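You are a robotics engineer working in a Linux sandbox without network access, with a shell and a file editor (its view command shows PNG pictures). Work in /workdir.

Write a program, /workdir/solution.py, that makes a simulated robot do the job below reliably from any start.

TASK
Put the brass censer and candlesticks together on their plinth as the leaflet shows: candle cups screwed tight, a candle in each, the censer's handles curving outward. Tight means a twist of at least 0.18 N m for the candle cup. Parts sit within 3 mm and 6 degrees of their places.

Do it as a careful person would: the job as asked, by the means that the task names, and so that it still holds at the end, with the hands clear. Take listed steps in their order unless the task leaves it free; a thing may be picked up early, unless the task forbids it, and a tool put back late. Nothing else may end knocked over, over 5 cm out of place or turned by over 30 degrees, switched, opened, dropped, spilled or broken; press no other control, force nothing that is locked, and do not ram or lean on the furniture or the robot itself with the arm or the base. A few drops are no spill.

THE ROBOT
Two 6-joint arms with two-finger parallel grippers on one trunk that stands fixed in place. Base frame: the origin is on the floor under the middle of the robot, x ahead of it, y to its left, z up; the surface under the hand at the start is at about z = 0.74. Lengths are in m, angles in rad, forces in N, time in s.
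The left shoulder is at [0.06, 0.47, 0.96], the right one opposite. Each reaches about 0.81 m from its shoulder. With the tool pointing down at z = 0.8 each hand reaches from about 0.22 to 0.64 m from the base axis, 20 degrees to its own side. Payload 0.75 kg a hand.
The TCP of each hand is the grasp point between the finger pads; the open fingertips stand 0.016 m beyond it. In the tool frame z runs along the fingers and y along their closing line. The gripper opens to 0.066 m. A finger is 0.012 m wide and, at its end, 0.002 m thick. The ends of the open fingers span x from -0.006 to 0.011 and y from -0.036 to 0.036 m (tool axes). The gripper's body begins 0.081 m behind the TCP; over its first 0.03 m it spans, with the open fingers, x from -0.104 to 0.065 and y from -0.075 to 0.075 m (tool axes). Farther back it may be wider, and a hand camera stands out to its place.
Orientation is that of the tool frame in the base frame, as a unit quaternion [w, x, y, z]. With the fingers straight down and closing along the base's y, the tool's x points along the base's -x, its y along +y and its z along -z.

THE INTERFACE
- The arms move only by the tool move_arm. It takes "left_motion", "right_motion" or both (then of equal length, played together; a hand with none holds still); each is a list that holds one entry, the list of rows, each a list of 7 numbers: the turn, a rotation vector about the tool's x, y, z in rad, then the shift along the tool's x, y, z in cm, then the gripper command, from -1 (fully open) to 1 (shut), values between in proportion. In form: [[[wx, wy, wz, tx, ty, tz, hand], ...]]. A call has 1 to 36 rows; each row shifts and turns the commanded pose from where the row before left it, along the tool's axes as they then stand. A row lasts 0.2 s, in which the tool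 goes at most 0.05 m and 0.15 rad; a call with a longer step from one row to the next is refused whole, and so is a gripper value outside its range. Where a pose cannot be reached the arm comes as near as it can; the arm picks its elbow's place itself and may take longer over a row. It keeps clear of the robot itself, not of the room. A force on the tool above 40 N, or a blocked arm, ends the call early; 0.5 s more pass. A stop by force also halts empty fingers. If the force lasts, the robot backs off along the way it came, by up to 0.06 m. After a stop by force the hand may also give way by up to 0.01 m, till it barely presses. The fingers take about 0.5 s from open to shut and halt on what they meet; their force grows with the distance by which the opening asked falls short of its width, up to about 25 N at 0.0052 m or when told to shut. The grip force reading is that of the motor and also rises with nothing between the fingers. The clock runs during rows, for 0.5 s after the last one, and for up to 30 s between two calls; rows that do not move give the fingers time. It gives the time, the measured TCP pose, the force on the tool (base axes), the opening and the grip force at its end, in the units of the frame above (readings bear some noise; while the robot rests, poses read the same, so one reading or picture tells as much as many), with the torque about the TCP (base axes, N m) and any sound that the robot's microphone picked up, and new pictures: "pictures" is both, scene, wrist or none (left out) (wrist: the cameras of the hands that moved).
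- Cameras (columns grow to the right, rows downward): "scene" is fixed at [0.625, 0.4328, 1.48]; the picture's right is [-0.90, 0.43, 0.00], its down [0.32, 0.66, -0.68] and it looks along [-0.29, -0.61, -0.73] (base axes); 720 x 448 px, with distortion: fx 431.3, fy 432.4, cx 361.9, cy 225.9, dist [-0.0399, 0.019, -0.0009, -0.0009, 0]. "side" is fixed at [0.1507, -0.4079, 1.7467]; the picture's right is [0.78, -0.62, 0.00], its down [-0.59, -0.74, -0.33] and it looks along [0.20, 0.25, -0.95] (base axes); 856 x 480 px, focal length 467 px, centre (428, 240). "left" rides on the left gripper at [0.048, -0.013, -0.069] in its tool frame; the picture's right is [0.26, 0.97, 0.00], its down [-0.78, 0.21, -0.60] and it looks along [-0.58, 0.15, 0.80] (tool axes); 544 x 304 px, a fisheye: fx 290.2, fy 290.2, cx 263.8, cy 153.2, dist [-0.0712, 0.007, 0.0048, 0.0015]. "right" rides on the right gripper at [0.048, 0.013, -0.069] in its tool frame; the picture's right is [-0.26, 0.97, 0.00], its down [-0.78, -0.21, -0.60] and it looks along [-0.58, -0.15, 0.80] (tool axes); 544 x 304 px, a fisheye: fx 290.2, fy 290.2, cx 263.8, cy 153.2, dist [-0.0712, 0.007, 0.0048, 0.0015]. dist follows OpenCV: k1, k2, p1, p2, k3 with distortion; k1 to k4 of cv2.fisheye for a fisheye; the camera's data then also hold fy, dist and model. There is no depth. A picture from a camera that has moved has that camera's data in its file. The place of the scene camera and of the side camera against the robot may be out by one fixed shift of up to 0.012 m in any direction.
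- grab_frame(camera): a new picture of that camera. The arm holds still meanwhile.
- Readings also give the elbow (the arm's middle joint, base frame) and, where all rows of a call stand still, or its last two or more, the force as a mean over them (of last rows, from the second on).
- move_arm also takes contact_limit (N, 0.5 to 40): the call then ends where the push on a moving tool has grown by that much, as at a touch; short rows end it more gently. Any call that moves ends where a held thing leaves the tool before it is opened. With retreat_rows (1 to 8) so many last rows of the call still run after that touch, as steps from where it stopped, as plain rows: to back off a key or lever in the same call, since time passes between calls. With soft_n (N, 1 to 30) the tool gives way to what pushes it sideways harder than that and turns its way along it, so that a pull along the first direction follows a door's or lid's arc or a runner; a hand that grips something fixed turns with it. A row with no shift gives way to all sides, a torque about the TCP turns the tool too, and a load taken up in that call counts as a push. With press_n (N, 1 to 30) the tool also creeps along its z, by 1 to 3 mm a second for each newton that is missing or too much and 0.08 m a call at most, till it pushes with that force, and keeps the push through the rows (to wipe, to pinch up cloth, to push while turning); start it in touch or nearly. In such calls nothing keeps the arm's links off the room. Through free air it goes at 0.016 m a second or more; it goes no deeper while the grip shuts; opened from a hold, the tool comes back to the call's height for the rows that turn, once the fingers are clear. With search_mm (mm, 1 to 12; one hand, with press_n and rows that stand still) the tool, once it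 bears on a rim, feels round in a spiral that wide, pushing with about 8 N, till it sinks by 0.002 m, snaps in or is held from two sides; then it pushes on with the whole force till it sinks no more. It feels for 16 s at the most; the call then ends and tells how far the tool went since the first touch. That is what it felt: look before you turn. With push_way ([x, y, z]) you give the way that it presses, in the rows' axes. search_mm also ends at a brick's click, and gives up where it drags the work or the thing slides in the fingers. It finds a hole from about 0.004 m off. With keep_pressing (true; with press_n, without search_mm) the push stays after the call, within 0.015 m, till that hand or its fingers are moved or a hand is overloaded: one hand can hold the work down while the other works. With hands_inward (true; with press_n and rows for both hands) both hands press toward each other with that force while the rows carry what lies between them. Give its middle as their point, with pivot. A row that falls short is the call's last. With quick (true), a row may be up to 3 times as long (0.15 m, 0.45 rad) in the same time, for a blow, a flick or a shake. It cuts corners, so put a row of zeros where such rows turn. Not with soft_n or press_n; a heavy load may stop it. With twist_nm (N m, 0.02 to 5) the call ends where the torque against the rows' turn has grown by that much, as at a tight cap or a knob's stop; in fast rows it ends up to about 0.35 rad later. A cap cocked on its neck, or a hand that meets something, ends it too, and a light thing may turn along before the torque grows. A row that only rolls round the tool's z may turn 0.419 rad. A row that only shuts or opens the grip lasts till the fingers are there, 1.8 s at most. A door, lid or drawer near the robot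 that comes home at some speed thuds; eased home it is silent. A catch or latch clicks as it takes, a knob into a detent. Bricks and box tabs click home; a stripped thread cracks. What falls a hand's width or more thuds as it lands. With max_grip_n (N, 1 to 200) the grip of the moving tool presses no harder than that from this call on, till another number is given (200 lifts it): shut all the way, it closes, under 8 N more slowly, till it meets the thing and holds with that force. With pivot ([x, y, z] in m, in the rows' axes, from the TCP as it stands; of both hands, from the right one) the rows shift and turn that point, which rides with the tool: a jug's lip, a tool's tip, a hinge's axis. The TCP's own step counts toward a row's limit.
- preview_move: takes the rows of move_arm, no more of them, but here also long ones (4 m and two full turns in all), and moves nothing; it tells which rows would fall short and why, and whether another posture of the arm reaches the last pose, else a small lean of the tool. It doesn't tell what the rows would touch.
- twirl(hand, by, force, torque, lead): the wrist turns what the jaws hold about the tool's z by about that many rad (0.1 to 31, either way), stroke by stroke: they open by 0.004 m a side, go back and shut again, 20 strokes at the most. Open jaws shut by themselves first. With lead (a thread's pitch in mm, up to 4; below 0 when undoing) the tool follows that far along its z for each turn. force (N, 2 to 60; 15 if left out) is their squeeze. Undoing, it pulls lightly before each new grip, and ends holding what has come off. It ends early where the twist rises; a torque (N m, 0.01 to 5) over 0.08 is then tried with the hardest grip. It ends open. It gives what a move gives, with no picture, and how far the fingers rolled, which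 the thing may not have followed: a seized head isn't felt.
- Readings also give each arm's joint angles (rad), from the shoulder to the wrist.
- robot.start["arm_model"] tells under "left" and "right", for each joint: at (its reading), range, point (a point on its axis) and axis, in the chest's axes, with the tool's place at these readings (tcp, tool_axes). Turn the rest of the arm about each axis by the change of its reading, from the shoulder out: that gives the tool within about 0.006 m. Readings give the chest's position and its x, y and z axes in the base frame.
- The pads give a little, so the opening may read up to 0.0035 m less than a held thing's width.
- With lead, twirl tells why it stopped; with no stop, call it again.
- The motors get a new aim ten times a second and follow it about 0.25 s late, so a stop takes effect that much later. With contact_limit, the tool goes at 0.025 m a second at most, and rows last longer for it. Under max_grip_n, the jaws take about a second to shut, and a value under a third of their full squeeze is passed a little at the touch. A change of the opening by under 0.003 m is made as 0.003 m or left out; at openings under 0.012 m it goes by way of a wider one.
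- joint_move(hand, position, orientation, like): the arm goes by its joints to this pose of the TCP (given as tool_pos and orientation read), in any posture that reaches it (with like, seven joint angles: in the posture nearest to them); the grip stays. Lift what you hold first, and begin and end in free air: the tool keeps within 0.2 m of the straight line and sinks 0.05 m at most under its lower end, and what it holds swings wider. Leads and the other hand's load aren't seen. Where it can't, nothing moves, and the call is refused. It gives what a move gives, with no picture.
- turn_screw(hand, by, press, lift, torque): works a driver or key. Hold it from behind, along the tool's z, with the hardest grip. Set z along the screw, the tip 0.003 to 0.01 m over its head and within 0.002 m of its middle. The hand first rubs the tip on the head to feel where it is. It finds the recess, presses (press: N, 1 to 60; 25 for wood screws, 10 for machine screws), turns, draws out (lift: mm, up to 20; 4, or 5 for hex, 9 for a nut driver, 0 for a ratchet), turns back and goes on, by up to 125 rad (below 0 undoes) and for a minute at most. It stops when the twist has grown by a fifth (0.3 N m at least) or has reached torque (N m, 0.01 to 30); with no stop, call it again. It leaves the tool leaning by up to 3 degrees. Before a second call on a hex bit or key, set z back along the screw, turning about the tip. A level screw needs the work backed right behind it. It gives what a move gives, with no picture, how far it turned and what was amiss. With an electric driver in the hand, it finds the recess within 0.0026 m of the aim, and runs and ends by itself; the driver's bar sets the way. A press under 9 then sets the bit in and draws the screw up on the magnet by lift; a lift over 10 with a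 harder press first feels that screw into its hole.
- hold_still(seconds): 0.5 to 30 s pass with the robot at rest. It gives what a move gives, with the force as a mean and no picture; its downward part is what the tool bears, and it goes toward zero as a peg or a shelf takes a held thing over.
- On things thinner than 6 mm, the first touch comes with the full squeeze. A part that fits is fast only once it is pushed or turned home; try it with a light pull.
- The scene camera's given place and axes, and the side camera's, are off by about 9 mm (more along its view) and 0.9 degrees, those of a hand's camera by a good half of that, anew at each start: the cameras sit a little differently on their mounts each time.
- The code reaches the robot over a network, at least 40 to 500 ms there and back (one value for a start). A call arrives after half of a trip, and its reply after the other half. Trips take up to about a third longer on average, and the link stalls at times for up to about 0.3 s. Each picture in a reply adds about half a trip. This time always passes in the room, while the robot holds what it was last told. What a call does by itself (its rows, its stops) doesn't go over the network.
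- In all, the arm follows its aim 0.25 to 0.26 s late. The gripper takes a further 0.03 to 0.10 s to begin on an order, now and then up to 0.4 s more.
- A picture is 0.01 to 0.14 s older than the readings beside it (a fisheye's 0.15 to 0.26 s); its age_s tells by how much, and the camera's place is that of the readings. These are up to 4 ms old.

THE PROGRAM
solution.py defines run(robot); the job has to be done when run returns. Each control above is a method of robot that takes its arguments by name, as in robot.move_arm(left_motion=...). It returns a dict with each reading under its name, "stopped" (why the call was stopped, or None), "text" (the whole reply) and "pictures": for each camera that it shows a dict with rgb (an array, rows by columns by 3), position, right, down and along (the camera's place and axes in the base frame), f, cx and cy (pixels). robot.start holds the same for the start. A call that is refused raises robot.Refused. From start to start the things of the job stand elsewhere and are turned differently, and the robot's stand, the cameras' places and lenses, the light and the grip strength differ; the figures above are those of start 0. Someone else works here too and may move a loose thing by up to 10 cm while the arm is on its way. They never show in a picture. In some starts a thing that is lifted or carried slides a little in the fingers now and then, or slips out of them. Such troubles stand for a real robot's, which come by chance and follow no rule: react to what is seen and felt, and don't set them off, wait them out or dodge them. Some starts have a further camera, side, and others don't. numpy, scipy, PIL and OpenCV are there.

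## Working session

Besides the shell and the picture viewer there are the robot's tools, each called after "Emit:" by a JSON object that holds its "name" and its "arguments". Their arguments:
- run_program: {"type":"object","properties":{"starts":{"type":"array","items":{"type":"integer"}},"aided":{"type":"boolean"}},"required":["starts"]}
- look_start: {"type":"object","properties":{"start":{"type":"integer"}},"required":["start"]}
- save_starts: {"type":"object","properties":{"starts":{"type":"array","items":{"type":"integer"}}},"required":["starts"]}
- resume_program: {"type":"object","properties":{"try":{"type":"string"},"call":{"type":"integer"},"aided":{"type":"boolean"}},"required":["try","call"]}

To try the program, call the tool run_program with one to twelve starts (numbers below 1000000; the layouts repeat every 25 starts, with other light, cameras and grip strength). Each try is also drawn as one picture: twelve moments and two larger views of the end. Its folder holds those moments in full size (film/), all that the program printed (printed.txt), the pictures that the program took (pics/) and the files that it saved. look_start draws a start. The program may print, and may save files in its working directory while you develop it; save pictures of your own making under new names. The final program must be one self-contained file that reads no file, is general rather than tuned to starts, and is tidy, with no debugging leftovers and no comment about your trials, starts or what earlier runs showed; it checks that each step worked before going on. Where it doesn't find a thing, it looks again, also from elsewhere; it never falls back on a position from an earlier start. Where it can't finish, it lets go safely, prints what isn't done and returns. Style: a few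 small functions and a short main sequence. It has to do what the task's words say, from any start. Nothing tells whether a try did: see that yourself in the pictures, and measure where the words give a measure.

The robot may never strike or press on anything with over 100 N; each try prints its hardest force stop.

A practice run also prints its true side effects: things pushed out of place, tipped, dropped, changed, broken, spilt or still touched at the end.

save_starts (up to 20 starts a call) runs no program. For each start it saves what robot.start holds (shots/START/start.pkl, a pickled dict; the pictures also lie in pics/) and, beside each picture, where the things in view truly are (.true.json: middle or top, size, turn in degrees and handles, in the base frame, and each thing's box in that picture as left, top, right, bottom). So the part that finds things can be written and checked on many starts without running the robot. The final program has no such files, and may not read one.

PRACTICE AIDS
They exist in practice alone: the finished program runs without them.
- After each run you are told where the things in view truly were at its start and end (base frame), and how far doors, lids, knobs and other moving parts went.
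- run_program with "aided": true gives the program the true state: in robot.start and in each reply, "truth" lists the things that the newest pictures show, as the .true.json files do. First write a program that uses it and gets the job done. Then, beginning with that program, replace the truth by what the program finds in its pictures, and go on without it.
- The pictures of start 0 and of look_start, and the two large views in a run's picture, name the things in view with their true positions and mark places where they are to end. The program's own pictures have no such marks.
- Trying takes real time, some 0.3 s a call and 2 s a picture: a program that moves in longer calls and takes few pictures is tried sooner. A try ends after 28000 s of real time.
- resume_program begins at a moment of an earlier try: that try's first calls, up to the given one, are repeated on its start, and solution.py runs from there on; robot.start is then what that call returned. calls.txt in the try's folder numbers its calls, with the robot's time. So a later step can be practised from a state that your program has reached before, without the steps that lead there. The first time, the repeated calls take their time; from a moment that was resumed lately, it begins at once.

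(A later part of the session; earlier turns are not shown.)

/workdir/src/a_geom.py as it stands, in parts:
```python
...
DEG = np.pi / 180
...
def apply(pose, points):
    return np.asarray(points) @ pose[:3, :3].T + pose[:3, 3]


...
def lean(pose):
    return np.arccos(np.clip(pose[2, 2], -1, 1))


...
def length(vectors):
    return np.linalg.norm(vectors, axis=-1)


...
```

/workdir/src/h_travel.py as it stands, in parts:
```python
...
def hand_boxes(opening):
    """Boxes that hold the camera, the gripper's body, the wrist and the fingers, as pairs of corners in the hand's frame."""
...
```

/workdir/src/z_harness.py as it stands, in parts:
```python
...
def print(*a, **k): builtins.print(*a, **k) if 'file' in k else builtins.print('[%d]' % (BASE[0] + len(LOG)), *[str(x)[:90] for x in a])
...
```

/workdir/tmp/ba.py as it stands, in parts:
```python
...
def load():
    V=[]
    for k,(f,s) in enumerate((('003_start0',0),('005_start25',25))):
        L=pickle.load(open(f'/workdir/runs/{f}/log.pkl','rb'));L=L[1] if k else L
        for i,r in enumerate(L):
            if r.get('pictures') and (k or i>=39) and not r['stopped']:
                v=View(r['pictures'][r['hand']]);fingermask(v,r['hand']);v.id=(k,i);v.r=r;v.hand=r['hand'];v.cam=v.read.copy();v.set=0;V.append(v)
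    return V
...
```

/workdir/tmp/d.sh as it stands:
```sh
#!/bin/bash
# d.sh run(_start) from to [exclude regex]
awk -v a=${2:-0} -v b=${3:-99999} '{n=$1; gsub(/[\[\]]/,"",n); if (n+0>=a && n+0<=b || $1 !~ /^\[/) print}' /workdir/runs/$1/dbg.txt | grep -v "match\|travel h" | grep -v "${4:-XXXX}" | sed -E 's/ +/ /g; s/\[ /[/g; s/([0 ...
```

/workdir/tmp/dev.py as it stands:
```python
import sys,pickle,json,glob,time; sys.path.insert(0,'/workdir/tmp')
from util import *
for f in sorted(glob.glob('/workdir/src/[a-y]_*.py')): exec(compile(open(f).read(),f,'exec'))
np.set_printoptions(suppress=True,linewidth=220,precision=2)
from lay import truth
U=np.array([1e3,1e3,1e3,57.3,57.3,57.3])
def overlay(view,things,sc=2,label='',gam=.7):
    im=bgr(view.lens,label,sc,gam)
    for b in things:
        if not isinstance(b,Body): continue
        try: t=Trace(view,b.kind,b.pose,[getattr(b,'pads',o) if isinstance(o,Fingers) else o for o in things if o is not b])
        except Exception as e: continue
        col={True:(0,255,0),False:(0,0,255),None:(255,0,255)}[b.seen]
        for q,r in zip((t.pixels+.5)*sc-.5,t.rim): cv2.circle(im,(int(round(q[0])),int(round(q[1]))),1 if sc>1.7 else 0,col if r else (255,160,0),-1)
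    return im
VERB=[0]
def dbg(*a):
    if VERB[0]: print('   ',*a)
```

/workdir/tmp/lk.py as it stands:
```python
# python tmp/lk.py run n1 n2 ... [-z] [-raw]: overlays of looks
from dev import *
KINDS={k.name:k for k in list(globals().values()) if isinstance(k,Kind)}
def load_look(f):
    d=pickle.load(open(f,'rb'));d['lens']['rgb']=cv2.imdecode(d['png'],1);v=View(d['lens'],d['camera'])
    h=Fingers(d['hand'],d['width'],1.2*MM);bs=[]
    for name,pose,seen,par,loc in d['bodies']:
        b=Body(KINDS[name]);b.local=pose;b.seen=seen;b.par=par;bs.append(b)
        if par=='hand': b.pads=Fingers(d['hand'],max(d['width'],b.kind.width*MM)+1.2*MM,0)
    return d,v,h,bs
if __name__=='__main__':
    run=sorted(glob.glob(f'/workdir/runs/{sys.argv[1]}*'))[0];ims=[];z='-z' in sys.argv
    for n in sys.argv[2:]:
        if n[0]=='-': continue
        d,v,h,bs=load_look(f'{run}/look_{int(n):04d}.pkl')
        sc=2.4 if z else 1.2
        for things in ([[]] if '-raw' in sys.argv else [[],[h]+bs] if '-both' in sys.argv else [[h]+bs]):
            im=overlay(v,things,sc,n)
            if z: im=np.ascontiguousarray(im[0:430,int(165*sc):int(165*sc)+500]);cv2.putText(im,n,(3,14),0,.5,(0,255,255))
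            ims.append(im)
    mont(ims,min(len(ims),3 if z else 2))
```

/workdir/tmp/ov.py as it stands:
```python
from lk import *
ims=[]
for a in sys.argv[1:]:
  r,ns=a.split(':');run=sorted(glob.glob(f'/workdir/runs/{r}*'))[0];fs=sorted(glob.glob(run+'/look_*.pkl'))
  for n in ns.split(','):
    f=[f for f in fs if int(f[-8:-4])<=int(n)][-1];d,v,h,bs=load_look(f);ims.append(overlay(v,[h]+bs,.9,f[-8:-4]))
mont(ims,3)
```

View /workdir/tmp/a.png

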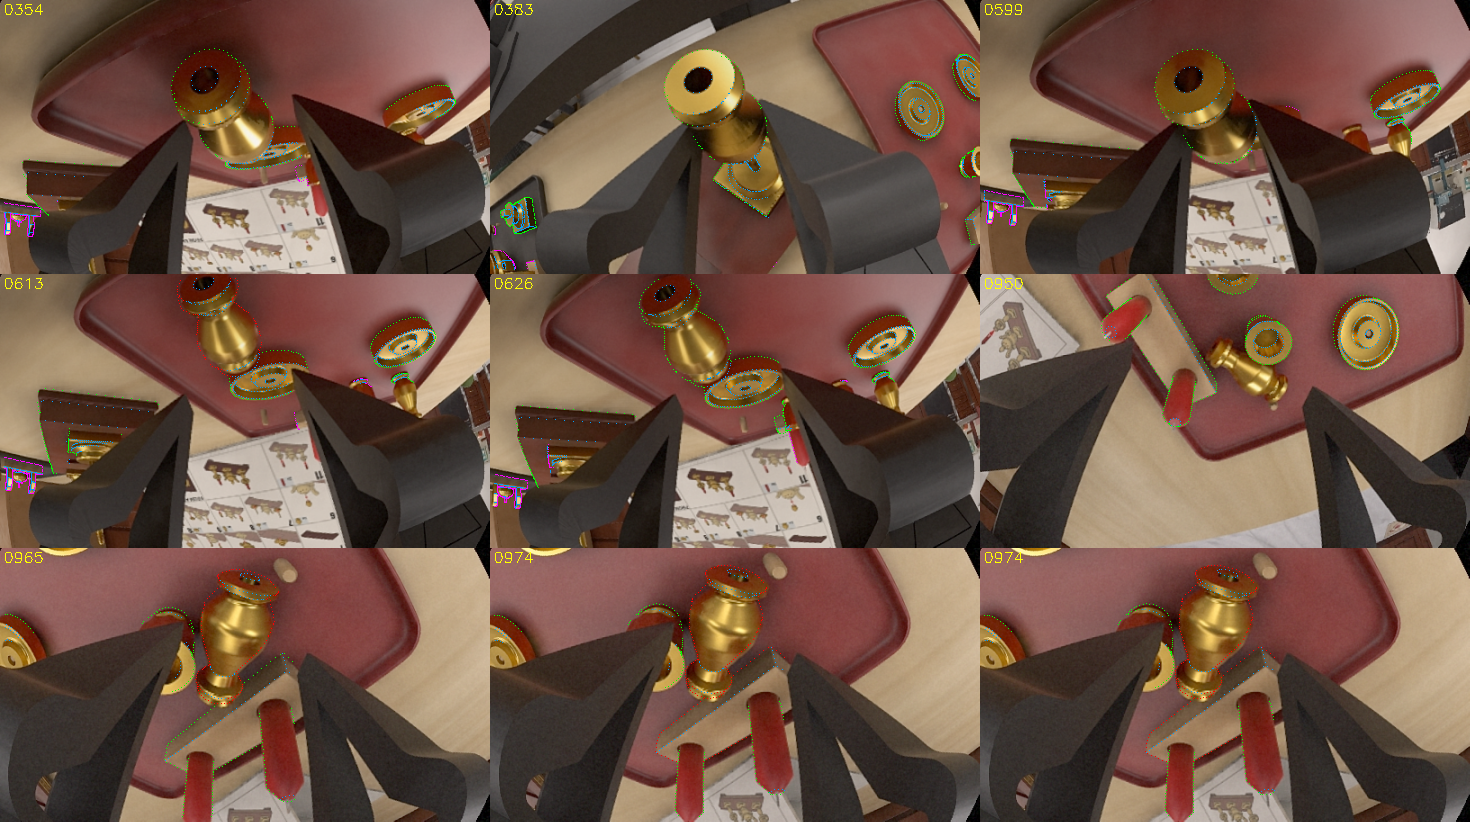

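```bash
cd /workdir/tmp
python - <<'E'
from lk import *
import re,collections
s,L=pickle.load(open('/workdir/runs/024_start5/log.pkl','rb'))
for n in (383,396,441,471,489,519,705,794,837,903):
    d=pickle.load(open(f'/workdir/runs/024_start5/look_{n:04d}.pkl','rb'));T=L[n-1][2]['truth']
    st=max((t for t in T if 'stem' in t['name']),key=lambda t:t['centre'][2]);ft=min((t for t in T if 'foot' in t['name']),key=lambda t:length(np.subtract(t['centre'],st['centre'])))
    P=[b[1] for b in d['bodies'] if b[3]=='hand'][0];F=min((b[1] for b in d['bodies'] if 'foot' in b[0]),key=lambda q:length(q[:3,3]-P[:3,3]))
    print(n,'true',np.subtract(st['centre'],ft['centre'])[:2]*1e3,st['tilt'],ft['tilt'],'est',(apply(P,[0,0,.028])-F[:3,3])[:2]*1e3,round(lean(P)/DEG,1),round(lean(F)/DEG,1))
for r,ns in (('024_start5',(354,599,613,626)),('024_start12',(640,677))):
  for n in ns:
    d=pickle.load(open(f'/workdir/runs/{r}/look_{n:04d}.pkl','rb'));B=hand_boxes(.044);picks=np.indices((2,2,2)).reshape(3,-1).T
    C=apply(d['hand'],B[:,picks,range(3)]);print(r,n,d['side'],d['hand'][:3,3]*1e3,'radial',length(C[:4,:,:2]).min(1)*1e3,'low',C[:4,:,2].min(1)*1e3,d['joints'],(d['aim']-d['joints'])*1e3)
H=collections.defaultdict(list)
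for f in glob.glob('/workdir/runs/020*/dbg.txt'):
    for k,v in re.findall(r'lowered ([a-z ]+) \d+ \[(.*)\]',open(f).read()):
        z=float(v.split()[2])
        if z>3: H[k].append(round(z))
for k in H: print(k,sorted(collections.Counter(H[k]).items()))
E
```

```text
383 true [0. 1.] 1 0 est [0.51 1.43] 0.4 0.5
396 true [-1.  0.] 1 0 est [0.08 0.71] 0.4 0.5
441 true [ 1. -1.] 1 0 est [ 0.82 -0.32] 0.3 0.6
471 true [0. 0.] 1 0 est [-0.05  0.75] 0.9 0.7
489 true [-1.  0.] 1 0 est [-0.36  0.46] 0.4 0.8
519 true [-1.  1.] 1 0 est [-0.58  1.7 ] 1.0 0.9
705 true [-1.  0.] 0 0 est [-0.77  0.48] 0.2 0.8
794 true [0. 0.] 1 0 est [1.97 0.99] 1.0 0.9
837 true [2. 1.] 2 0 est [2.43 1.21] 1.2 0.9
903 true [-1.  0.] 1 0 est [0.61 0.34] 1.1 1.0
024_start5 354 right [297.47  54.12 767.69] radial [183.1  157.98 203.57 113.75] low [771.69 806.05 832.89 869.93] [ 1.41  1.02  1.03 -0.78  1.12  1.87] [-1.36 -5.36 -8.81 -0.57 -4.63 -2.75]
024_start5 599 right [297.25  45.46 779.36] radial [181.94 158.34 203.49 114.06] low [783.38 817.17 844.43 881.71] [ 1.4   0.99  1.06 -0.76  1.15  1.85] [  4.03 -27.01 -11.7  -14.8   -8.83  14.53]
024_start5 613 right [289.28  47.35 806.39] radial [174.63 152.66 196.64 106.91] low [812.   846.29 872.45 911.03] [ 1.42  0.92  1.1  -0.75  1.15  1.84] [ -3.18  40.01 -22.68 -14.78 -23.41  28.97]
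024_start5 626 right [293.55  54.63 802.26] radial [179.69 157.55 201.01 110.61] low [806.55 838.58 867.01 905.14] [ 1.41  0.92  1.12 -0.76  1.08  1.86] [  2.04  22.75  63.02 -39.82 -73.3   64.91]
024_start12 640 left [181.46  96.01 849.76] radial [134.94 163.42 203.26 159.31] low [ 904.86  930.07  929.69 1009.17] [ 1.23  0.35  1.84 -0.06  0.98  1.53] [ 3.29 -2.55 -0.35 -2.09 -1.87 -0.49]Traceback (most recent call last):
  File "<stdin>", line 11, in <module>
FileNotFoundError: [Errno 2] No such file or directory: '/workdir/runs/024_start12/look_0677.pkl'
```

```bash
cd /workdir/tmp && python - <<'E'
import re,collections,glob,numpy as np
np.set_printoptions(suppress=True,precision=1,linewidth=200)
H=collections.defaultdict(list)
for f in glob.glob('/workdir/runs/020*/dbg.txt'):
    for k,v in re.findall(r'lowered ([a-z ]+) \d+ \[(.*)\]',open(f).read()):
        z=float(v.split()[2]);H[k].append(round(z) if z>3 else 0)
for k in H: print(k,sorted(collections.Counter(H[k]).items()))
E
cd ..; tmp/d.sh 024_start5 366 397 | cut -c1-120;  tmp/d.sh 024_start12 439 496 look | cut -c1-120 | awk 'NR%2'
```

```text
pedestal [(0, 13), (3, 4), (4, 15), (5, 2)]
bowl [(0, 12)]
handle [(0, 23), (13, 1), (15, 1), (16, 2)]
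lid [(0, 11), (4, 1)]
finial [(0, 11), (9, 2)]
candlestick foot [(0, 29), (3, 4), (4, 2), (5, 1), (6, 6), (7, 13), (8, 8)]
stem [(0, 42), (4, 1), (5, 1), (38, 1), (39, 1), (63, 1), (65, 1), (66, 3), (67, 15), (68, 10), (69, 4), (70, 1), (75, 1), (76, 1), (77, 1), (79, 2), (81, 1), (82, 1)]
drip pan [(0, 38), (3, 1), (4, 3), (7, 2), (8, 3), (10, 13), (11, 26), (12, 29), (13, 4), (15, 1), (21, 3), (22, 7), (23, 5), (24, 3)]
candle cup [(0, 41), (3, 1), (4, 3), (5, 14), (6, 12), (7, 15), (8, 5), (9, 7)]
candle [(0, 38), (3, 4), (4, 2), (7, 1), (12, 1), (14, 1), (15, 2), (16, 1)]
[366] look r [-0.2 0.6 0.5 -0.2 -0.1 -0. ] foot+77/97 stem+67/52
[368] look r [-0.4 0.4 0.2 -0. -0.1 0.1] foot+79/99 stem+68/55
[370] look r [-0.1 0.2 0.1 -0. -0. -0. ] foot+79/97 stem+69/57
[370] line [-1.1 -0.6]
[371] line [-0.9 -0.6]
[372] line [0.1 0.5]
[373] line [0.8 -0.2]
[374] line [-0.2 -0.6 ]
[375] line [-0.2 -0.3]
[376] down [-0.4 0.8 75.3 -0.0 0.0 -0.1] [-0. 2. -2. -3. 1. 5.]
[377] down [-0.4 0.8 73.0 -0.2 0.2 -0.0] [-0. 6. -2. -1. 3. 5.]
[378] down [-0.7 0.4 69.7 0.0 0.2 0.0] [-0. -3. 5. -2. -6. -1.]
[379] down [-0.4 1.2 66.8 0.0 0.0 -0. ] [-0. -0. 2. -1. -4. 0.]
[380] down [-0.4 1.4 66.8 0.3 -0.0 0.0] [-0. 5. 2. -5. -5. -1.]
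[381] down [-0.4 1.4 66.8 0.4 0.1 0.0] [-0. 8. 2. -5. -7. 1.]
[383] look r [0.4 -0.1 0.1 -0. -0. -0. ] foot+78/98 stem+71/63
[383] lowered stem 0 [0.2 1.3 66.9 0.5 0.0 0.1]
[385] look r [-0.1 0.2 0.2 -0. 0.1 0. ] foot+79/99 stem+68/56
[387] look r [0. 0.2 -0.1 -0.1 -0. -0. ] foot+79/99 stem+69/55
[387] line [-0.2 0.5]
[388] line [0.1 -2.3]
[389] line [0.1 0.2]
[390] down [-0.4 -0.5 73.1 -0.6 0.5 -0.0] [-0. -1. -2. 3. 3. 3.]
[391] down [-0.5 -0.0 68.8 0.0 -0. 0.0] [-1. -3. 2. 1. -0. -1.]
[392] down [-0.6 -0.3 66.8 0.0 -0.0 0.1] [-1. 1. 3. -2. -5. 0.]
[393] down [-0.5 -0.1 66.7 0.1 0.0 0.0] [-1. 6. 2. -3. -7. -2.]
[394] down [-0.5 0.0 66.8 0.3 0.2 0.0] [1. 8. 2. -6. -8. -4.]
[396] look r [0.1 0.2 0.2 -0. 0. 0. ] foot+77/97 stem+71/64
[396] lowered stem 1 [-0.2 0.5 67.1 0.3 0.0 0.0]
[442] line [-0.1 -1.3 ]
[444] line [0.0 0.3]
[446] down [0.5 1.0 81.5 0.3 -0.3 -0.0] [-1. 8. -6. 3. 5. -3.]
[448] down [0.2 1.0 79.0 0.1 -0.1 -0.0] [-3. 6. -7. 3. 5. -3.]
[450] down [-0.0 0.8 75.7 -0.0 -0.0 -0.0] [-3. 8. -9. 3. 8. -3.]
[452] down [-0.6 0.4 73.8 -0.2 0.1 -0.0] [-3. 8. -9. 3. 8. -3.]
[454] down [0.6 1.2 65.7 0.5 -0.3 -0.0] [3. 8. -9. -3. 6. 1.]
[456] down [0.5 1.3 60.8 0.1 -0.5 0. ] [-1. 8. -1. 3. 1. -3.]
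[458] down [-0.3 0.5 57.0 0.1 -0.3 -0.1] [-1. 5. -1. 2. 1. -2.]
[460] down [-0.8 0.8 54.4 0.0 -0.1 -0.1] [-1. 4. 4. 1. -7. -3.]
[462] down [-0.1 1.0 51.6 0.2 -0.2 0.0] [-1. 6. 1. -1. 0. -2.]
[464] down [-0.1 1.1 48.1 0.4 -0.2 -0.1] [1. 6. -3. -3. 6. 1.]
[466] down [0.3 1.4 44.6 0.2 -0.3 -0.2] [-2. 6. -3. 5. 4. -7.]
[468] down [0.2 0.8 42.7 0.1 -0.1 -0.2] [0. 5. 5. 0. 4. -4.]
[470] down [-0.1 0.9 38.4 0.1 -0.3 0.1] [-1. 6. -1. 3. 2. 3.]
[472] down [-0.0 0.2 33.4 0.0 -0.3 -0.0] [-1. 4. -5. 2. 8. -3.]
[474] down [0.2 1.3 30.0 0.2 -0.4 -0.1] [-1. 6. -3. 0. 7. -5.]
[476] down [0.2 0.9 25.0 0.3 -0.4 -0.2] [1. 6. -7. 1. 9. -5.]
[478] down [0.5 1.1 21.5 0.1 -0.4 0.0] [-1. 5. 1. 3. 3. -2.]
[480] down [0.6 1.3 19.2 0.2 -0.4 -0.0] [-1. 7. 2. 4. 2. -2.]
[482] down [0.4 0.7 14.3 0.2 -0.3 -0.0] [1. 8. -3. 1. 7. -2.]
[484] down [0.8 1.2 11.4 0.2 -0.1 -0.0] [1. 4. 1. -3. 1. 0.]
[486] down [0.4 1.4 8.7 0.2 -0.4 -0.1] [-0. 8. -2. 3. 6. -4.]
[488] down [0.1 0.9 4.5 0.2 -0.2 -0.1] [1. 3. -2. -1. 4. -3.]
[490] down [0.6 1.4 1.9 0.3 -0.2 -0.2] [1. 6. -5. -1. 9. -2.]
[492] down [0.2 0.6 1.0 0.2 -0.2 -0.2] [1. 8. -5. -1. 7. -2.]
```

```bash
cd /workdir; ls; ls src tmp runs; wc -l src/*.py; cat build.py
```

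```text
build.py
pics
runs
shots
solution.py
src
start0
tmp
runs:
003_start0
004_start25
005_start25
006_start2
009_start10
010_start1
010_start12
010_start7
011_start0
012_start0
013_start0
014_start0
015_start0
016_start0
017_start0
018_start0
019_start1
019_start10
019_start17
019_start3
020_start102
020_start104
020_start105
020_start106
020_start107
020_start108
020_start109
020_start111
020_start112
020_start113
020_start114
020_start115
021_start0
022_start12
022_start5
023_start12
023_start5
024_start12
024_start5

src:
a_geom.py
b_shape.py
c_parts.py
d_view.py
e_fit.py
f_world.py
g_arm.py
h_travel.py
i_find.py
i_stray.py
j_search.py
k_handle.py
l_screw.py
m_job.py
z_harness.py

tmp:
a.png
b.png
ba.pkl
ba.py
ba2.py
ba3.out
ba3.py
ba3v.py
base0.py
bias.py
c.png
censer.py
col.pkl
col.py
d.sh
dev.py
drop.py
e1.py
e2.py
e3.py
e4.py
e5.py
ed.py
exp.py
f0.txt
fake.py
feas.py
fing.py
fing2.py
heard.py
hole.py
jj.py
jl.py
k1.py
kin.py
lagfit.py
lay.py
lg.py
lk.py
lk2.py
looks.py
mv.py
null.py
ov.py
plot.py
slide.py
slide2.py
sol_020.py
spec3.py
specs.py
src_020
st.py
sticks.py
sum.py
sv.py
t.py
tw.py
util.py
why.py
   84 src/a_geom.py
  140 src/b_shape.py
   80 src/c_parts.py
   71 src/d_view.py
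  147 src/e_fit.py
  150 src/f_world.py
  352 src/g_arm.py
   68 src/h_travel.py
   97 src/i_find.py
   80 src/i_stray.py
  128 src/j_search.py
  232 src/k_handle.py
   72 src/l_screw.py
  211 src/m_job.py
   53 src/z_harness.py
 1965 total
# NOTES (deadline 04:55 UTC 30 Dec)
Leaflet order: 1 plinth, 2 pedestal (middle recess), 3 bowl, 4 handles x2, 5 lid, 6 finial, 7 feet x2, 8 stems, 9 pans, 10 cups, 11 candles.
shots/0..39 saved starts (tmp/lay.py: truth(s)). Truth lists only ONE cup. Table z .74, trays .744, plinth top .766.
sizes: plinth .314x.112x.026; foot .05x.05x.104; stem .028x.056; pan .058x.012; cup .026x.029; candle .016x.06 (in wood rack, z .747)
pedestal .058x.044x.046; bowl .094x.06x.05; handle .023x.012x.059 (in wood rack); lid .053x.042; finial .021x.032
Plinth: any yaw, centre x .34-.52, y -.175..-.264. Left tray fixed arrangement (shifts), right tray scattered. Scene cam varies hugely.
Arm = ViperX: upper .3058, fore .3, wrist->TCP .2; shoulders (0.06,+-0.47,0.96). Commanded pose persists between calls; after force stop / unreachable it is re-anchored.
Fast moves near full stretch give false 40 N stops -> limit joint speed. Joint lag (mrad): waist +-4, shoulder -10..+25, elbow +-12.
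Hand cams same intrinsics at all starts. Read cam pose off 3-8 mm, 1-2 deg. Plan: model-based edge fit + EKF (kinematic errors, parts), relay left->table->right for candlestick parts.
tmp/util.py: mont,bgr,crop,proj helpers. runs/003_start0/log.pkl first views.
Avoid wrist singularity (wrist pitch joint < .3): it flips and arm goes wild. Real time ~2 s/picture.
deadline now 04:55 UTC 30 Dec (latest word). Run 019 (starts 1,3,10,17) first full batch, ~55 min
23:30 28 Dec: fixes 1-6 applied (tmp/ed.py sub/cut helpers; tmp/jj.py RUN a b = joints per call; heard.py; mv.py). Real slide = 6 mm down (bowl). Next: batch 020, then lying parts
Run 020 (102,104-109,111-115; 90 min; reply ~17k tokens): 11/12 assembled (111 falsely said not done; 102 failed: 2nd handle slipped, lay on tray). src saved in tmp/src_020
Slips (8 in 17 starts) all within ~2-7 cm of lift-off, above origin. Handle falls on its nose, shank on the rack (102, 17). Plan: i2_stray.py: blob hunt + 4 close views + 6-DoF particle search; stand_up = pitched pick (~38) + pitched put-down (~52) (handle -> rack), lay down on a free spot first if needed.
Tightening (tmp/tw.py RUN): fingers slip on 12-gon corners (w 25.5) till flats (24.5); 5/22 cups squeezed out in stroke (recovered). TODO: aided experiment for true cup angle vs torque; check() false alarms (111); peck bias; vacated pegs may be chosen as relay spots
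00:45 29 Dec: 111 false alarm = target hidden by half-shut finger -> open WIDEST + aim along ray between fingers. New plan for lying parts: DIRECT insertion (pick camera-down 20-35, insert -x-down 55-70), relay w/ best heading if needed; needs gravity terms for roll/wrist lag.
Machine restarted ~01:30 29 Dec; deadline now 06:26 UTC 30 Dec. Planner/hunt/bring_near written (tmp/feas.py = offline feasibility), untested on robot
03:15 29 Dec: run 023 (tmp/drop.py tmp/censer.py; build.py takes several exp files) recovered 6/6 practice drops (handles, finial). next: tmp/sticks.py
Run 024 (sticks + drops): TODO (a) stem stalls at 67 above seat (step/seam 10 mm into bore), (b) self-collision near trunk (ASTRAY), (c) examine threshold .6 too high for stem on red tray (.57; false <.1), (d) hemmed-in parts: more grips, smaller opening, abort if blocked. tmp/ov.py run:n1,n2 = overlays
"""python build.py [experiment.py | RUN:CALL]...: dev build; python build.py final: tidy build."""
import glob, re, sys
src = ''.join(open(f).read() for f in sorted(glob.glob('/workdir/src/[a-y]_*.py')))
if 'final' in sys.argv:
    src = ''.join(l for l in src.splitlines(True) if not l.lstrip().startswith('dbg(') and not l.rstrip().endswith('# dbg')).rstrip() + '\n'
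else:
    src = src.replace('job, failures = Job(robot)', 'job, failures = resumed(robot)')
    src += '\nmain = run\n' + open('/workdir/src/z_harness.py').read()
    for arg in sys.argv[1:]:
        if ':' in arg: src += 'RESUME = (%r, %s)\n' % (sorted(glob.glob('/workdir/runs/%s*' % arg.split(':')[0]))[0].split('/')[-1], arg.split(':')[1])
        else: src += open(arg).read()
compile(src, 'solution.py', 'exec')
open('/workdir/solution.py', 'w').write(src); print(len(src.splitlines()), 'lines')
```

```bash
cd /workdir; cat src/a_geom.py src/b_shape.py src/c_parts.py src/d_view.py
```

```text
"""Puts the brass altar set together on its plinth, in the leaflet's order.

The hand cameras do the measuring: the edges of known shapes are fitted to each picture, and one
filter keeps the parts' places together with the errors of the arms' readings.
"""
from dataclasses import dataclass

import cv2
import numpy as np
from scipy.linalg import block_diag
from scipy.spatial import ConvexHull, KDTree
from scipy.spatial.transform import Rotation

MM = 0.001
DEG = np.pi / 180
UP = np.array([0.0, 0.0, 1.0])


# ---------------------------------------------------------------- poses

def frame(place=(0, 0, 0), turn=(0, 0, 0)):
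    """A pose from a place and a rotation vector or matrix."""
    pose = np.eye(4)
    pose[:3, :3] = turn if np.ndim(turn) == 2 else cv2.Rodrigues(np.array(turn, float))[0]
    pose[:3, 3] = place
    return pose


def inverse(pose):
    return frame(-pose[:3, :3].T @ pose[:3, 3], pose[:3, :3].T)


def apply(pose, points):
    return np.asarray(points) @ pose[:3, :3].T + pose[:3, 3]


def rotvec(matrix):
    return Rotation.from_matrix(matrix).as_rotvec()


def nudged(pose, step):
    """The pose shifted and turned about its own origin, both in the outer axes."""
    return frame(pose[:3, 3] + step[:3], frame(turn=step[3:])[:3, :3] @ pose[:3, :3])


def raised(pose, height):
    return frame(UP * height) @ pose


def turned(pose, period):
    """The pose turned about its z by each multiple of the period, or finely all round."""
    return [pose @ frame(turn=UP * turn) for turn in np.arange(0, 2 * np.pi - 0.1, period or 15 * DEG)]


def gap(goal, pose):
    """The step that nudges pose into goal."""
    return np.r_[goal[:3, 3] - pose[:3, 3], rotvec(goal[:3, :3] @ pose[:3, :3].T)]


def turn_onto(start, end):
    """The least rotation that brings one direction onto another."""
    return Rotation.align_vectors([end], [start])[0].as_matrix()


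def heading(pose):
    return np.arctan2(pose[1, 0], pose[0, 0])


def lean(pose):
    return np.arccos(np.clip(pose[2, 2], -1, 1))


def wrap(angle, period=2 * np.pi):
    return (angle + period / 2) % period - period / 2


def length(vectors):
    return np.linalg.norm(vectors, axis=-1)


def unit(vectors):
    return vectors / np.maximum(length(vectors), 1e-12)[..., None]


# ---------------------------------------------------------------- shapes

class Solid:
    """A counter-clockwise outline (mm), spun about z or, given a depth range, drawn out along y."""
    CELL = 0.25 * MM

    def __init__(self, outline, depth=None, hollow=False):
        self.corners = np.array(outline, float) * MM
        self.depth = None if depth is None else np.array(depth, float) * MM
        self.hollow = hollow
        self.sides = np.roll(self.corners, -1, 0) - self.corners
        self.normals = unit(self.sides)[:, ::-1] * [1, -1]
        self.origin = self.corners.min(0) - 2 * MM
        self.raster = None

    def holds(self, points, margin):
        """Which points lie inside by more than the margin."""
        if self.raster is None:
            cells = (self.corners - self.origin) / self.CELL
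            image = np.zeros(np.int32(cells.max(0) + 9)[::-1], np.uint8)
            cv2.fillPoly(image, [np.int32(np.round(cells * 16))], 1, shift=4)
            if self.depth is None and self.corners[:, 0].min() == 0:
                image[:, :9] = image[:, 9:10]
            inner, outer = (cv2.distanceTransform(m, cv2.DIST_L2, 3) for m in (image, 1 - image))
            self.raster = np.where(image, inner - 1, -outer) * self.CELL
        x, y, z = np.moveaxis(points, -1, 0)
        across = np.hypot(x, y) if self.depth is None else x
        rows, cols = (np.clip((v - o) / self.CELL + 0.5, 0, n - 1).astype(int)
                      for v, o, n in zip((z, across), self.origin[::-1], self.raster.shape))
        inside = self.raster[rows, cols] > margin
        if self.depth is not None:
            inside &= (y > self.depth[0] + margin) & (y < self.depth[1] - margin)
        return inside

    def edges(self, pitch):
        """Rows of (point, tangent, the two faces' normals) along all edges."""
        def spread(size):
            count = max(1, int(size / pitch + 0.3))
            return (np.arange(count)[:, None] + 0.5) / count

        def lift(pair, y=0.0):
            return np.array([pair[0], y, pair[1]])

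        rows, along_y = [], np.array([0.0, 1.0, 0.0])
        for i, corner in enumerate(self.corners):
            before, after = self.normals[i - 1], self.normals[i]
            if self.depth is not None:
                near, far = self.depth
                rows.append((lift(corner, near) + spread(far - near) * along_y * (far - near),
                             along_y, lift(before), lift(after)))
                for y, sign in ((near, -1), (far, 1)):
                    rows.append((lift(corner, y) + spread(length(self.sides[i])) * lift(self.sides[i]),
                                 unit(lift(self.sides[i])), sign * along_y, lift(after)))
            elif corner[0] > 0:
                angle = 2 * np.pi * spread(max(2 * np.pi * corner[0], 12 * pitch))
                out = np.hstack([np.cos(angle), np.sin(angle), 0 * angle])
                rows.append((out * corner[0] + UP * corner[1], np.cross(UP, out),
                             out * before[0] + UP * before[1], out * after[0] + UP * after[1]))
        edges = np.concatenate([np.stack(np.broadcast_arrays(*row), 1) for row in rows])
        edges[:, 2:] *= -1 if self.hollow else 1
        return edges

    def bands(self, pitch):
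        """Rows of (radius, height, the normal's radial and upward part) over a spun solid's outside."""
        rows = [np.zeros((0, 4))]
        for corner, side, normal in zip(self.corners, self.sides, self.normals):
            if self.depth is None and normal[0] > 0.05:
                count = max(1, int(length(side) / pitch + 0.3))
                places = corner + (np.arange(count)[:, None] + 0.5) / count * side
                rows.append(np.c_[places, np.tile(normal, (count, 1))])
        return np.concatenate(rows)


def block(x, y, z, hollow=False):
    """A box from its ranges (mm); a single number stands for a range about zero."""
    x, y = ((-v, v) if np.isscalar(v) else v for v in (x, y))
    return Solid([(x[0], z[0]), (x[1], z[0]), (x[1], z[1]), (x[0], z[1])], y, hollow)


class Shape:
    """A union of solids with pockets, which can tell what edges it shows to an eye.

    A polished face does not show where it is seen at a grazing angle, since it then mirrors what lies behind.
    """

    def __init__(self, *solids, pitch=1.5, polished=True):
        self.solids, self.pitch, self.grazing = solids, pitch * MM, 0.11 * polished
        self.all_edges = np.concatenate([s.edges(self.pitch) for s in solids])
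        self.bands = np.concatenate([s.bands(self.pitch) for s in solids])
        self.low, self.high = self.all_edges[:, 0].min(0), self.all_edges[:, 0].max(0)
        self.size, self.middle = length(self.high - self.low), (self.low + self.high) / 2
        self.dots = np.unique(np.round(self.all_edges[:, 0] / (4 * MM)), axis=0, return_index=True)[1]
        self.dots, self.real = self.all_edges[self.dots, 0], None

    def holds(self, points, margin=0.25 * MM):
        inside = np.zeros(points.shape[:-1], bool)
        for solid in self.solids:
            inside = inside & ~solid.holds(points, -margin) if solid.hollow else inside | solid.holds(points, margin)
        return inside

    def edges(self):
        """The solids' edges without those that lie flat on, or inside, the whole."""
        if self.real is None:
            point, _, first, second = np.moveaxis(self.all_edges, 1, 0)
            ring = np.linspace(0, 2 * np.pi, 24, endpoint=False)[:, None, None] + 0.13
            around = np.cos(ring) * first + np.sin(ring) * np.cross(self.all_edges[:, 1], first)
            filled = self.holds(point + 1.2 * MM * around, 0).mean(0)
            sharp = (first * second).sum(1) < 0.5
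            self.real = (filled > 0) & (filled < 0.9) & ~(sharp & (abs(filled - 0.5) < 0.09))
        return self.all_edges[self.real]

    def outline(self, eye):
        """Points, tangents, outward directions, and which of them are contours and which are creases."""
        point, tangent, first, second = np.moveaxis(self.edges(), 1, 0)
        facing = [(n * unit(eye - point)).sum(1) > self.grazing for n in (first, second)]
        contour = facing[0] != facing[1]
        crease = facing[0] & facing[1] & ((first * second).sum(1) < (0.7 if len(self.bands) else 0.98))
        parts = [(point, tangent, first + second, contour, crease)]
        radius, height, outward, upward = self.bands.T
        cosine = (radius - upward * (eye[2] - height) / outward) / max(np.hypot(*eye[:2]), 1e-6)
        for sign in (-1, 1):
            angle = np.arctan2(eye[1], eye[0]) + sign * np.arccos(np.clip(cosine, -1, 1))
            out = np.c_[np.cos(angle), np.sin(angle), 0 * angle]
            parts.append((out * radius[:, None] + np.outer(height, UP), np.outer(outward, UP) - out * upward[:, None],
                          out * outward[:, None] + np.outer(upward, UP), abs(cosine) < 1, np.zeros(len(out), bool)))
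        return [np.concatenate(column) for column in zip(*parts)]

    def hides(self, eye, points, margin=0.25 * MM):
        """Which points this shape hides from the eye; all in the shape's own frame."""
        rays = eye - points
        with np.errstate(divide='ignore', invalid='ignore'):
            ends = (np.array([self.low, self.high])[:, None] - points) / rays
        enter, leave = np.maximum(ends.min(0).max(1), 0), np.minimum(ends.max(0).min(1), 1)
        hit = enter < leave
        if hit.any():
            steps = enter[hit, None] + (leave - enter)[hit, None] * np.linspace(0.1, 1, 40) ** 1.6
            hit[hit] = self.holds(points[hit, None] + steps[..., None] * rays[hit, None], margin).any(1)
        return hit


# ---------------------------------------------------------------- the parts (mm, z up from the underside)

def spun(*profile, bore=0):
    """A turned solid from its (radius, height) profile, going up the outside."""
    return Solid([(bore, profile[0][1]), *profile, (bore, profile[-1][1])])


@dataclass(eq=False)
class Kind:
    name: str
    shape: Shape
    period: float = 0       # the least turn that leaves it the same; 0 for a round thing
    matter: str = 'brass'
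    grip: tuple = (0, 0)    # the x and z at which the fingers take it
    width: float = 0        # its width there
    flats: tuple = ()       # unless it is round, the ways to take it: bearing (degrees), x, z and a drawback
    bearer: object = None   # the kind on which it goes
    seat: tuple = (0, 0)    # its x and z there
    entry: float = 0        # how far above its seat it first meets its bearer
    thread: float = 0       # how far it is screwed down from its seat

    @property
    def pinch(self):
        return np.array([self.grip[0], 0, self.grip[1]]) * MM


PLINTH = Kind('plinth', Shape(
    block(155.4, 52, (4.8, 26)), block((-156.3, -119.2), 55.9, (0, 10)), block((119.2, 156.3), 55.9, (0, 10)),
    block(29.8, 22.6, (20, 26), hollow=True),
    block((-137.8, -86.9), 25.6, (20, 26), hollow=True), block((86.9, 137.8), 25.6, (20, 26), hollow=True),
    pitch=4, polished=False), np.pi, 'rosewood')
PEDESTAL = Kind('pedestal', Shape(
    block(28.9, 21.9, (0, 13.2)), spun((18.5, 13.2), (19.7, 17.1), (12.7, 22), (12.9, 27.2), (17.5, 33.7)),
    block(7.7, 4.6, (33.7, 46.3)), pitch=2), np.pi,
    grip=(0, 43), width=15, flats=((90, 0, 43, 0), (270, 0, 43, 0)), bearer=PLINTH, seat=(0, 20), entry=6)
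BOWL = Kind('bowl', Shape(
    spun((16.4, 0), (17.9, 3.3), (29.6, 15.6), (30, 23.2), (30, 32.6), (24.8, 41.8), (27.2, 50), (21.5, 50),
         (19.3, 18.3)),
    block((-47, -25), 8.9, (18.1, 35.6)), block((25, 47), 8.9, (18.1, 35.6)),
    block((-43.6, -34.9), 5.2, (20.5, 35.6), hollow=True), block((34.9, 43.6), 5.2, (20.5, 35.6), hollow=True),
    pitch=2), np.pi, grip=(0, 49), width=54, bearer=PEDESTAL, seat=(0, 34), entry=12)
HANDLE = Kind('handle', Shape(block(4.2, 4.8, (0, 13.7)), Solid(
    [(-4, 13.7), (4, 13.7), (4, 27.7), (8.6, 39.3), (18.2, 47.2), (20.1, 54.3), (15.4, 57.7), (3.6, 49.9),
     (-3.1, 33.7)], (-5.7, 5.7))), 2 * np.pi,
    grip=(3.5, 40), width=11.5, flats=((0, 3.5, 40, 0), (180, 3.5, 40, 3), (90, 0, 25, 4), (270, 0, 25, 4)),
    bearer=BOWL, seat=(39.2, 20.5), entry=15)
LID = Kind('lid', Shape(
    spun((18.4, 0), (18.1, 6), (26.1, 6), (26.4, 15.3), (21.9, 22.4), (9.3, 28.2), (9.3, 30.6), (2.4, 30.6),
         (2.4, 42.2)), pitch=2), grip=(0, 39.5), width=4.6, bearer=BOWL, seat=(0, 44), entry=6)
FINIAL = Kind('finial', Shape(
    spun((8.7, 0), (8.5, 2.3), (7.4, 6.7), (8.5, 8.3), (11.2, 14.4), (7.5, 23.1), (0.3, 32.2))),
    grip=(0, 15), width=21, bearer=LID, seat=(0, 31), entry=11)
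FOOT = Kind('candlestick foot', Shape(
    block(24.8, 24.8, (0, 14.2)), spun((21.3, 14.2), (21.7, 17.6), (16.6, 20.8), (17.1, 25.9), (3, 25.9), (3, 103.9)),
    pitch=2), np.pi / 2, grip=(0, 85), width=6, bearer=PLINTH, seat=(112.3, 20), entry=6)
STEM = Kind('stem', Shape(
    spun((8, 0), (11.4, 2.4), (8.7, 5.3), (13.8, 14.3), (13.8, 19.4), (13.2, 24.7), (5.6, 43.3), (8.4, 47.3),
         (10.9, 51.1), (8, 53), (9.5, 55.9), bore=3.7)),
    grip=(0, 19), width=27.8, bearer=FOOT, seat=(0, 27), entry=77)
PAN = Kind('drip pan', Shape(
    spun((10, 0), (28.7, 2.4), (29.1, 12), (27, 12), (25, 6.5), (13.3, 6.4), (11.1, 9.9), bore=3.7),
    pitch=2.5), grip=(0, 11), width=57, bearer=FOOT, seat=(0, 83), entry=21)
CUP = Kind('candle cup', Shape(
    spun((8, 0), (10.5, 2), (8.2, 4.6), (12.1, 10.2), (13.1, 25.1), (14.3, 28.6), (9.2, 28.6), (8.3, 14.9))),
    grip=(0, 18), width=25.5, bearer=FOOT, seat=(0, 98), entry=6.5, thread=4.6)
CANDLE = Kind('candle', Shape(spun((8, 0), (7.9, 53.4), (3, 60)), pitch=2, polished=False), matter='wax',
              grip=(0, 42), width=16, bearer=CUP, seat=(0, 14.9), entry=14)
HANDLE_RACK = Kind('handle rack', Shape(block(14, 50.2, (0, 17.6)), pitch=3, polished=False), np.pi, 'wood')
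CANDLE_RACK = Kind('candle rack', Shape(block(15.1, 50.1, (0, 14.2)), pitch=3, polished=False), np.pi, 'wood')

TABLE, TRAY = 0.740, 0.744
CENSER_PARTS = (PEDESTAL, BOWL, LID, FINIAL, HANDLE_RACK)
CANDLESTICK_PARTS = (FOOT, STEM, PAN, CUP, CANDLE_RACK)
ORDER = (PEDESTAL, BOWL, HANDLE, LID, FINIAL, FOOT, STEM, PAN, CUP, CANDLE)
PAIRS = (HANDLE, FOOT, STEM, PAN, CUP, CANDLE)
PEGGED = (FINIAL, STEM, PAN, CUP)
RACKED = {HANDLE_RACK: HANDLE, CANDLE_RACK: CANDLE}
RACK_HOLES = [frame(np.array([0, y, 2.5]) * MM) for y in (-30, 30)]


# ---------------------------------------------------------------- pictures

def ramp(value, zero, one):
    return np.clip((value - zero) / (one - zero), 0, 1)


def matter_maps(colour):
    """For each material, how much each pixel looks like it."""
    red, green, blue = np.moveaxis(colour + 4, -1, 0)
    warm, yellow = np.log(red / green), np.log(green / blue)
    brass = np.maximum(ramp(yellow, 0.55, 0.75), ramp(green, 238, 252))
    wood = ramp(yellow, 0.12, 0.25) * ramp(warm, 0.55, 0.4)
    table = np.percentile(green[wood > 0.9], 70) if (wood > 0.9).any() else 1
    return dict(brass=cv2.morphologyEx(brass, cv2.MORPH_CLOSE, np.ones((3, 3))),
                wax=ramp(warm, 0.5, 1.15) * ramp(yellow, 0.7, 0.5),
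                wood=wood * ramp(yellow, 0.75, 0.6),
                rosewood=np.maximum(1 - wood, ramp(green / np.float32(table), 0.6, 0.4)),
                cloth=ramp(warm, 0.2, 0.35) * ramp(yellow, 0.28, 0.2))


class View:
    """A picture with its lens, its colour gradients and the camera's pose as far as it is known."""

    def __init__(self, picture, pose):
        self.lens, self.pose, self.fingers = picture, pose, None
        self.colour = cv2.GaussianBlur(picture['rgb'].astype(np.float32), (0, 0), 0.7)
        self.slopes = [cv2.Scharr(self.colour, -1, *order, scale=1 / 32) for order in ((1, 0), (0, 1))]
        self.matter = matter_maps(self.colour)
        self.size = np.array(self.colour.shape[1::-1])

    @property
    def eye(self):
        return self.pose[:3, 3]

    def project(self, points):
        """The pixels at which points show."""
        lens = self.lens
        points = (points - self.eye) @ self.pose[:3, :3]
        off_axis = np.maximum(length(points[..., :2]), 1e-9)
        angle = np.arctan2(off_axis, points[..., 2])
        bent = angle * np.polyval([*lens['dist'][::-1], 1], np.minimum(angle, 1.3) ** 2)
        return points[..., :2] * (bent / off_axis)[..., None] * [lens['f'], lens['fy']] + [lens['cx'], lens['cy']]

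    def sample(self, image, pixels):
        pixels = pixels.astype(np.float32)
        return cv2.remap(image, pixels, None, cv2.INTER_LINEAR, borderMode=cv2.BORDER_REPLICATE)

    def shows(self, points):
        pixels = self.project(points)
        return ((pixels > 4) & (pixels < self.size - 5)).all(-1)

    def contrast(self, pixels, normals):
        """How strongly the colour changes along the normals."""
        across, down = (self.sample(slope, pixels) for slope in self.slopes)
        return length(across * normals[..., :1] + down * normals[..., 1:])

    def steps(self, pixels, normals, reach):
        """Edges on the normal through each pixel: offsets, and strengths from 0 to 1."""
        offsets = np.arange(-reach - 1, reach + 1.01, 0.5)
        line = pixels[:, None] + offsets[:, None] * normals[:, None]
        aside = normals[:, None, ::-1] * [1, -1]
        profile = sum(self.contrast(line + shift * aside, normals[:, None]) for shift in (-1.2, 0, 1.2)) / 3
        before, middle, after = profile[:, :-2], profile[:, 1:-1], profile[:, 2:]
        peak = (middle > before) & (middle >= after)
        shift = 0.25 * (before - after) / np.minimum(before - 2 * middle + after, -1e-6)
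        strength = np.maximum(middle - 2.5, 0)
        strength = peak * strength / (strength + 8)
        best = np.argsort(-strength, 1)[:, :6]
        return [np.take_along_axis(a, best, 1) for a in (offsets[1:-1] + np.clip(shift, -0.5, 0.5), strength)]
```

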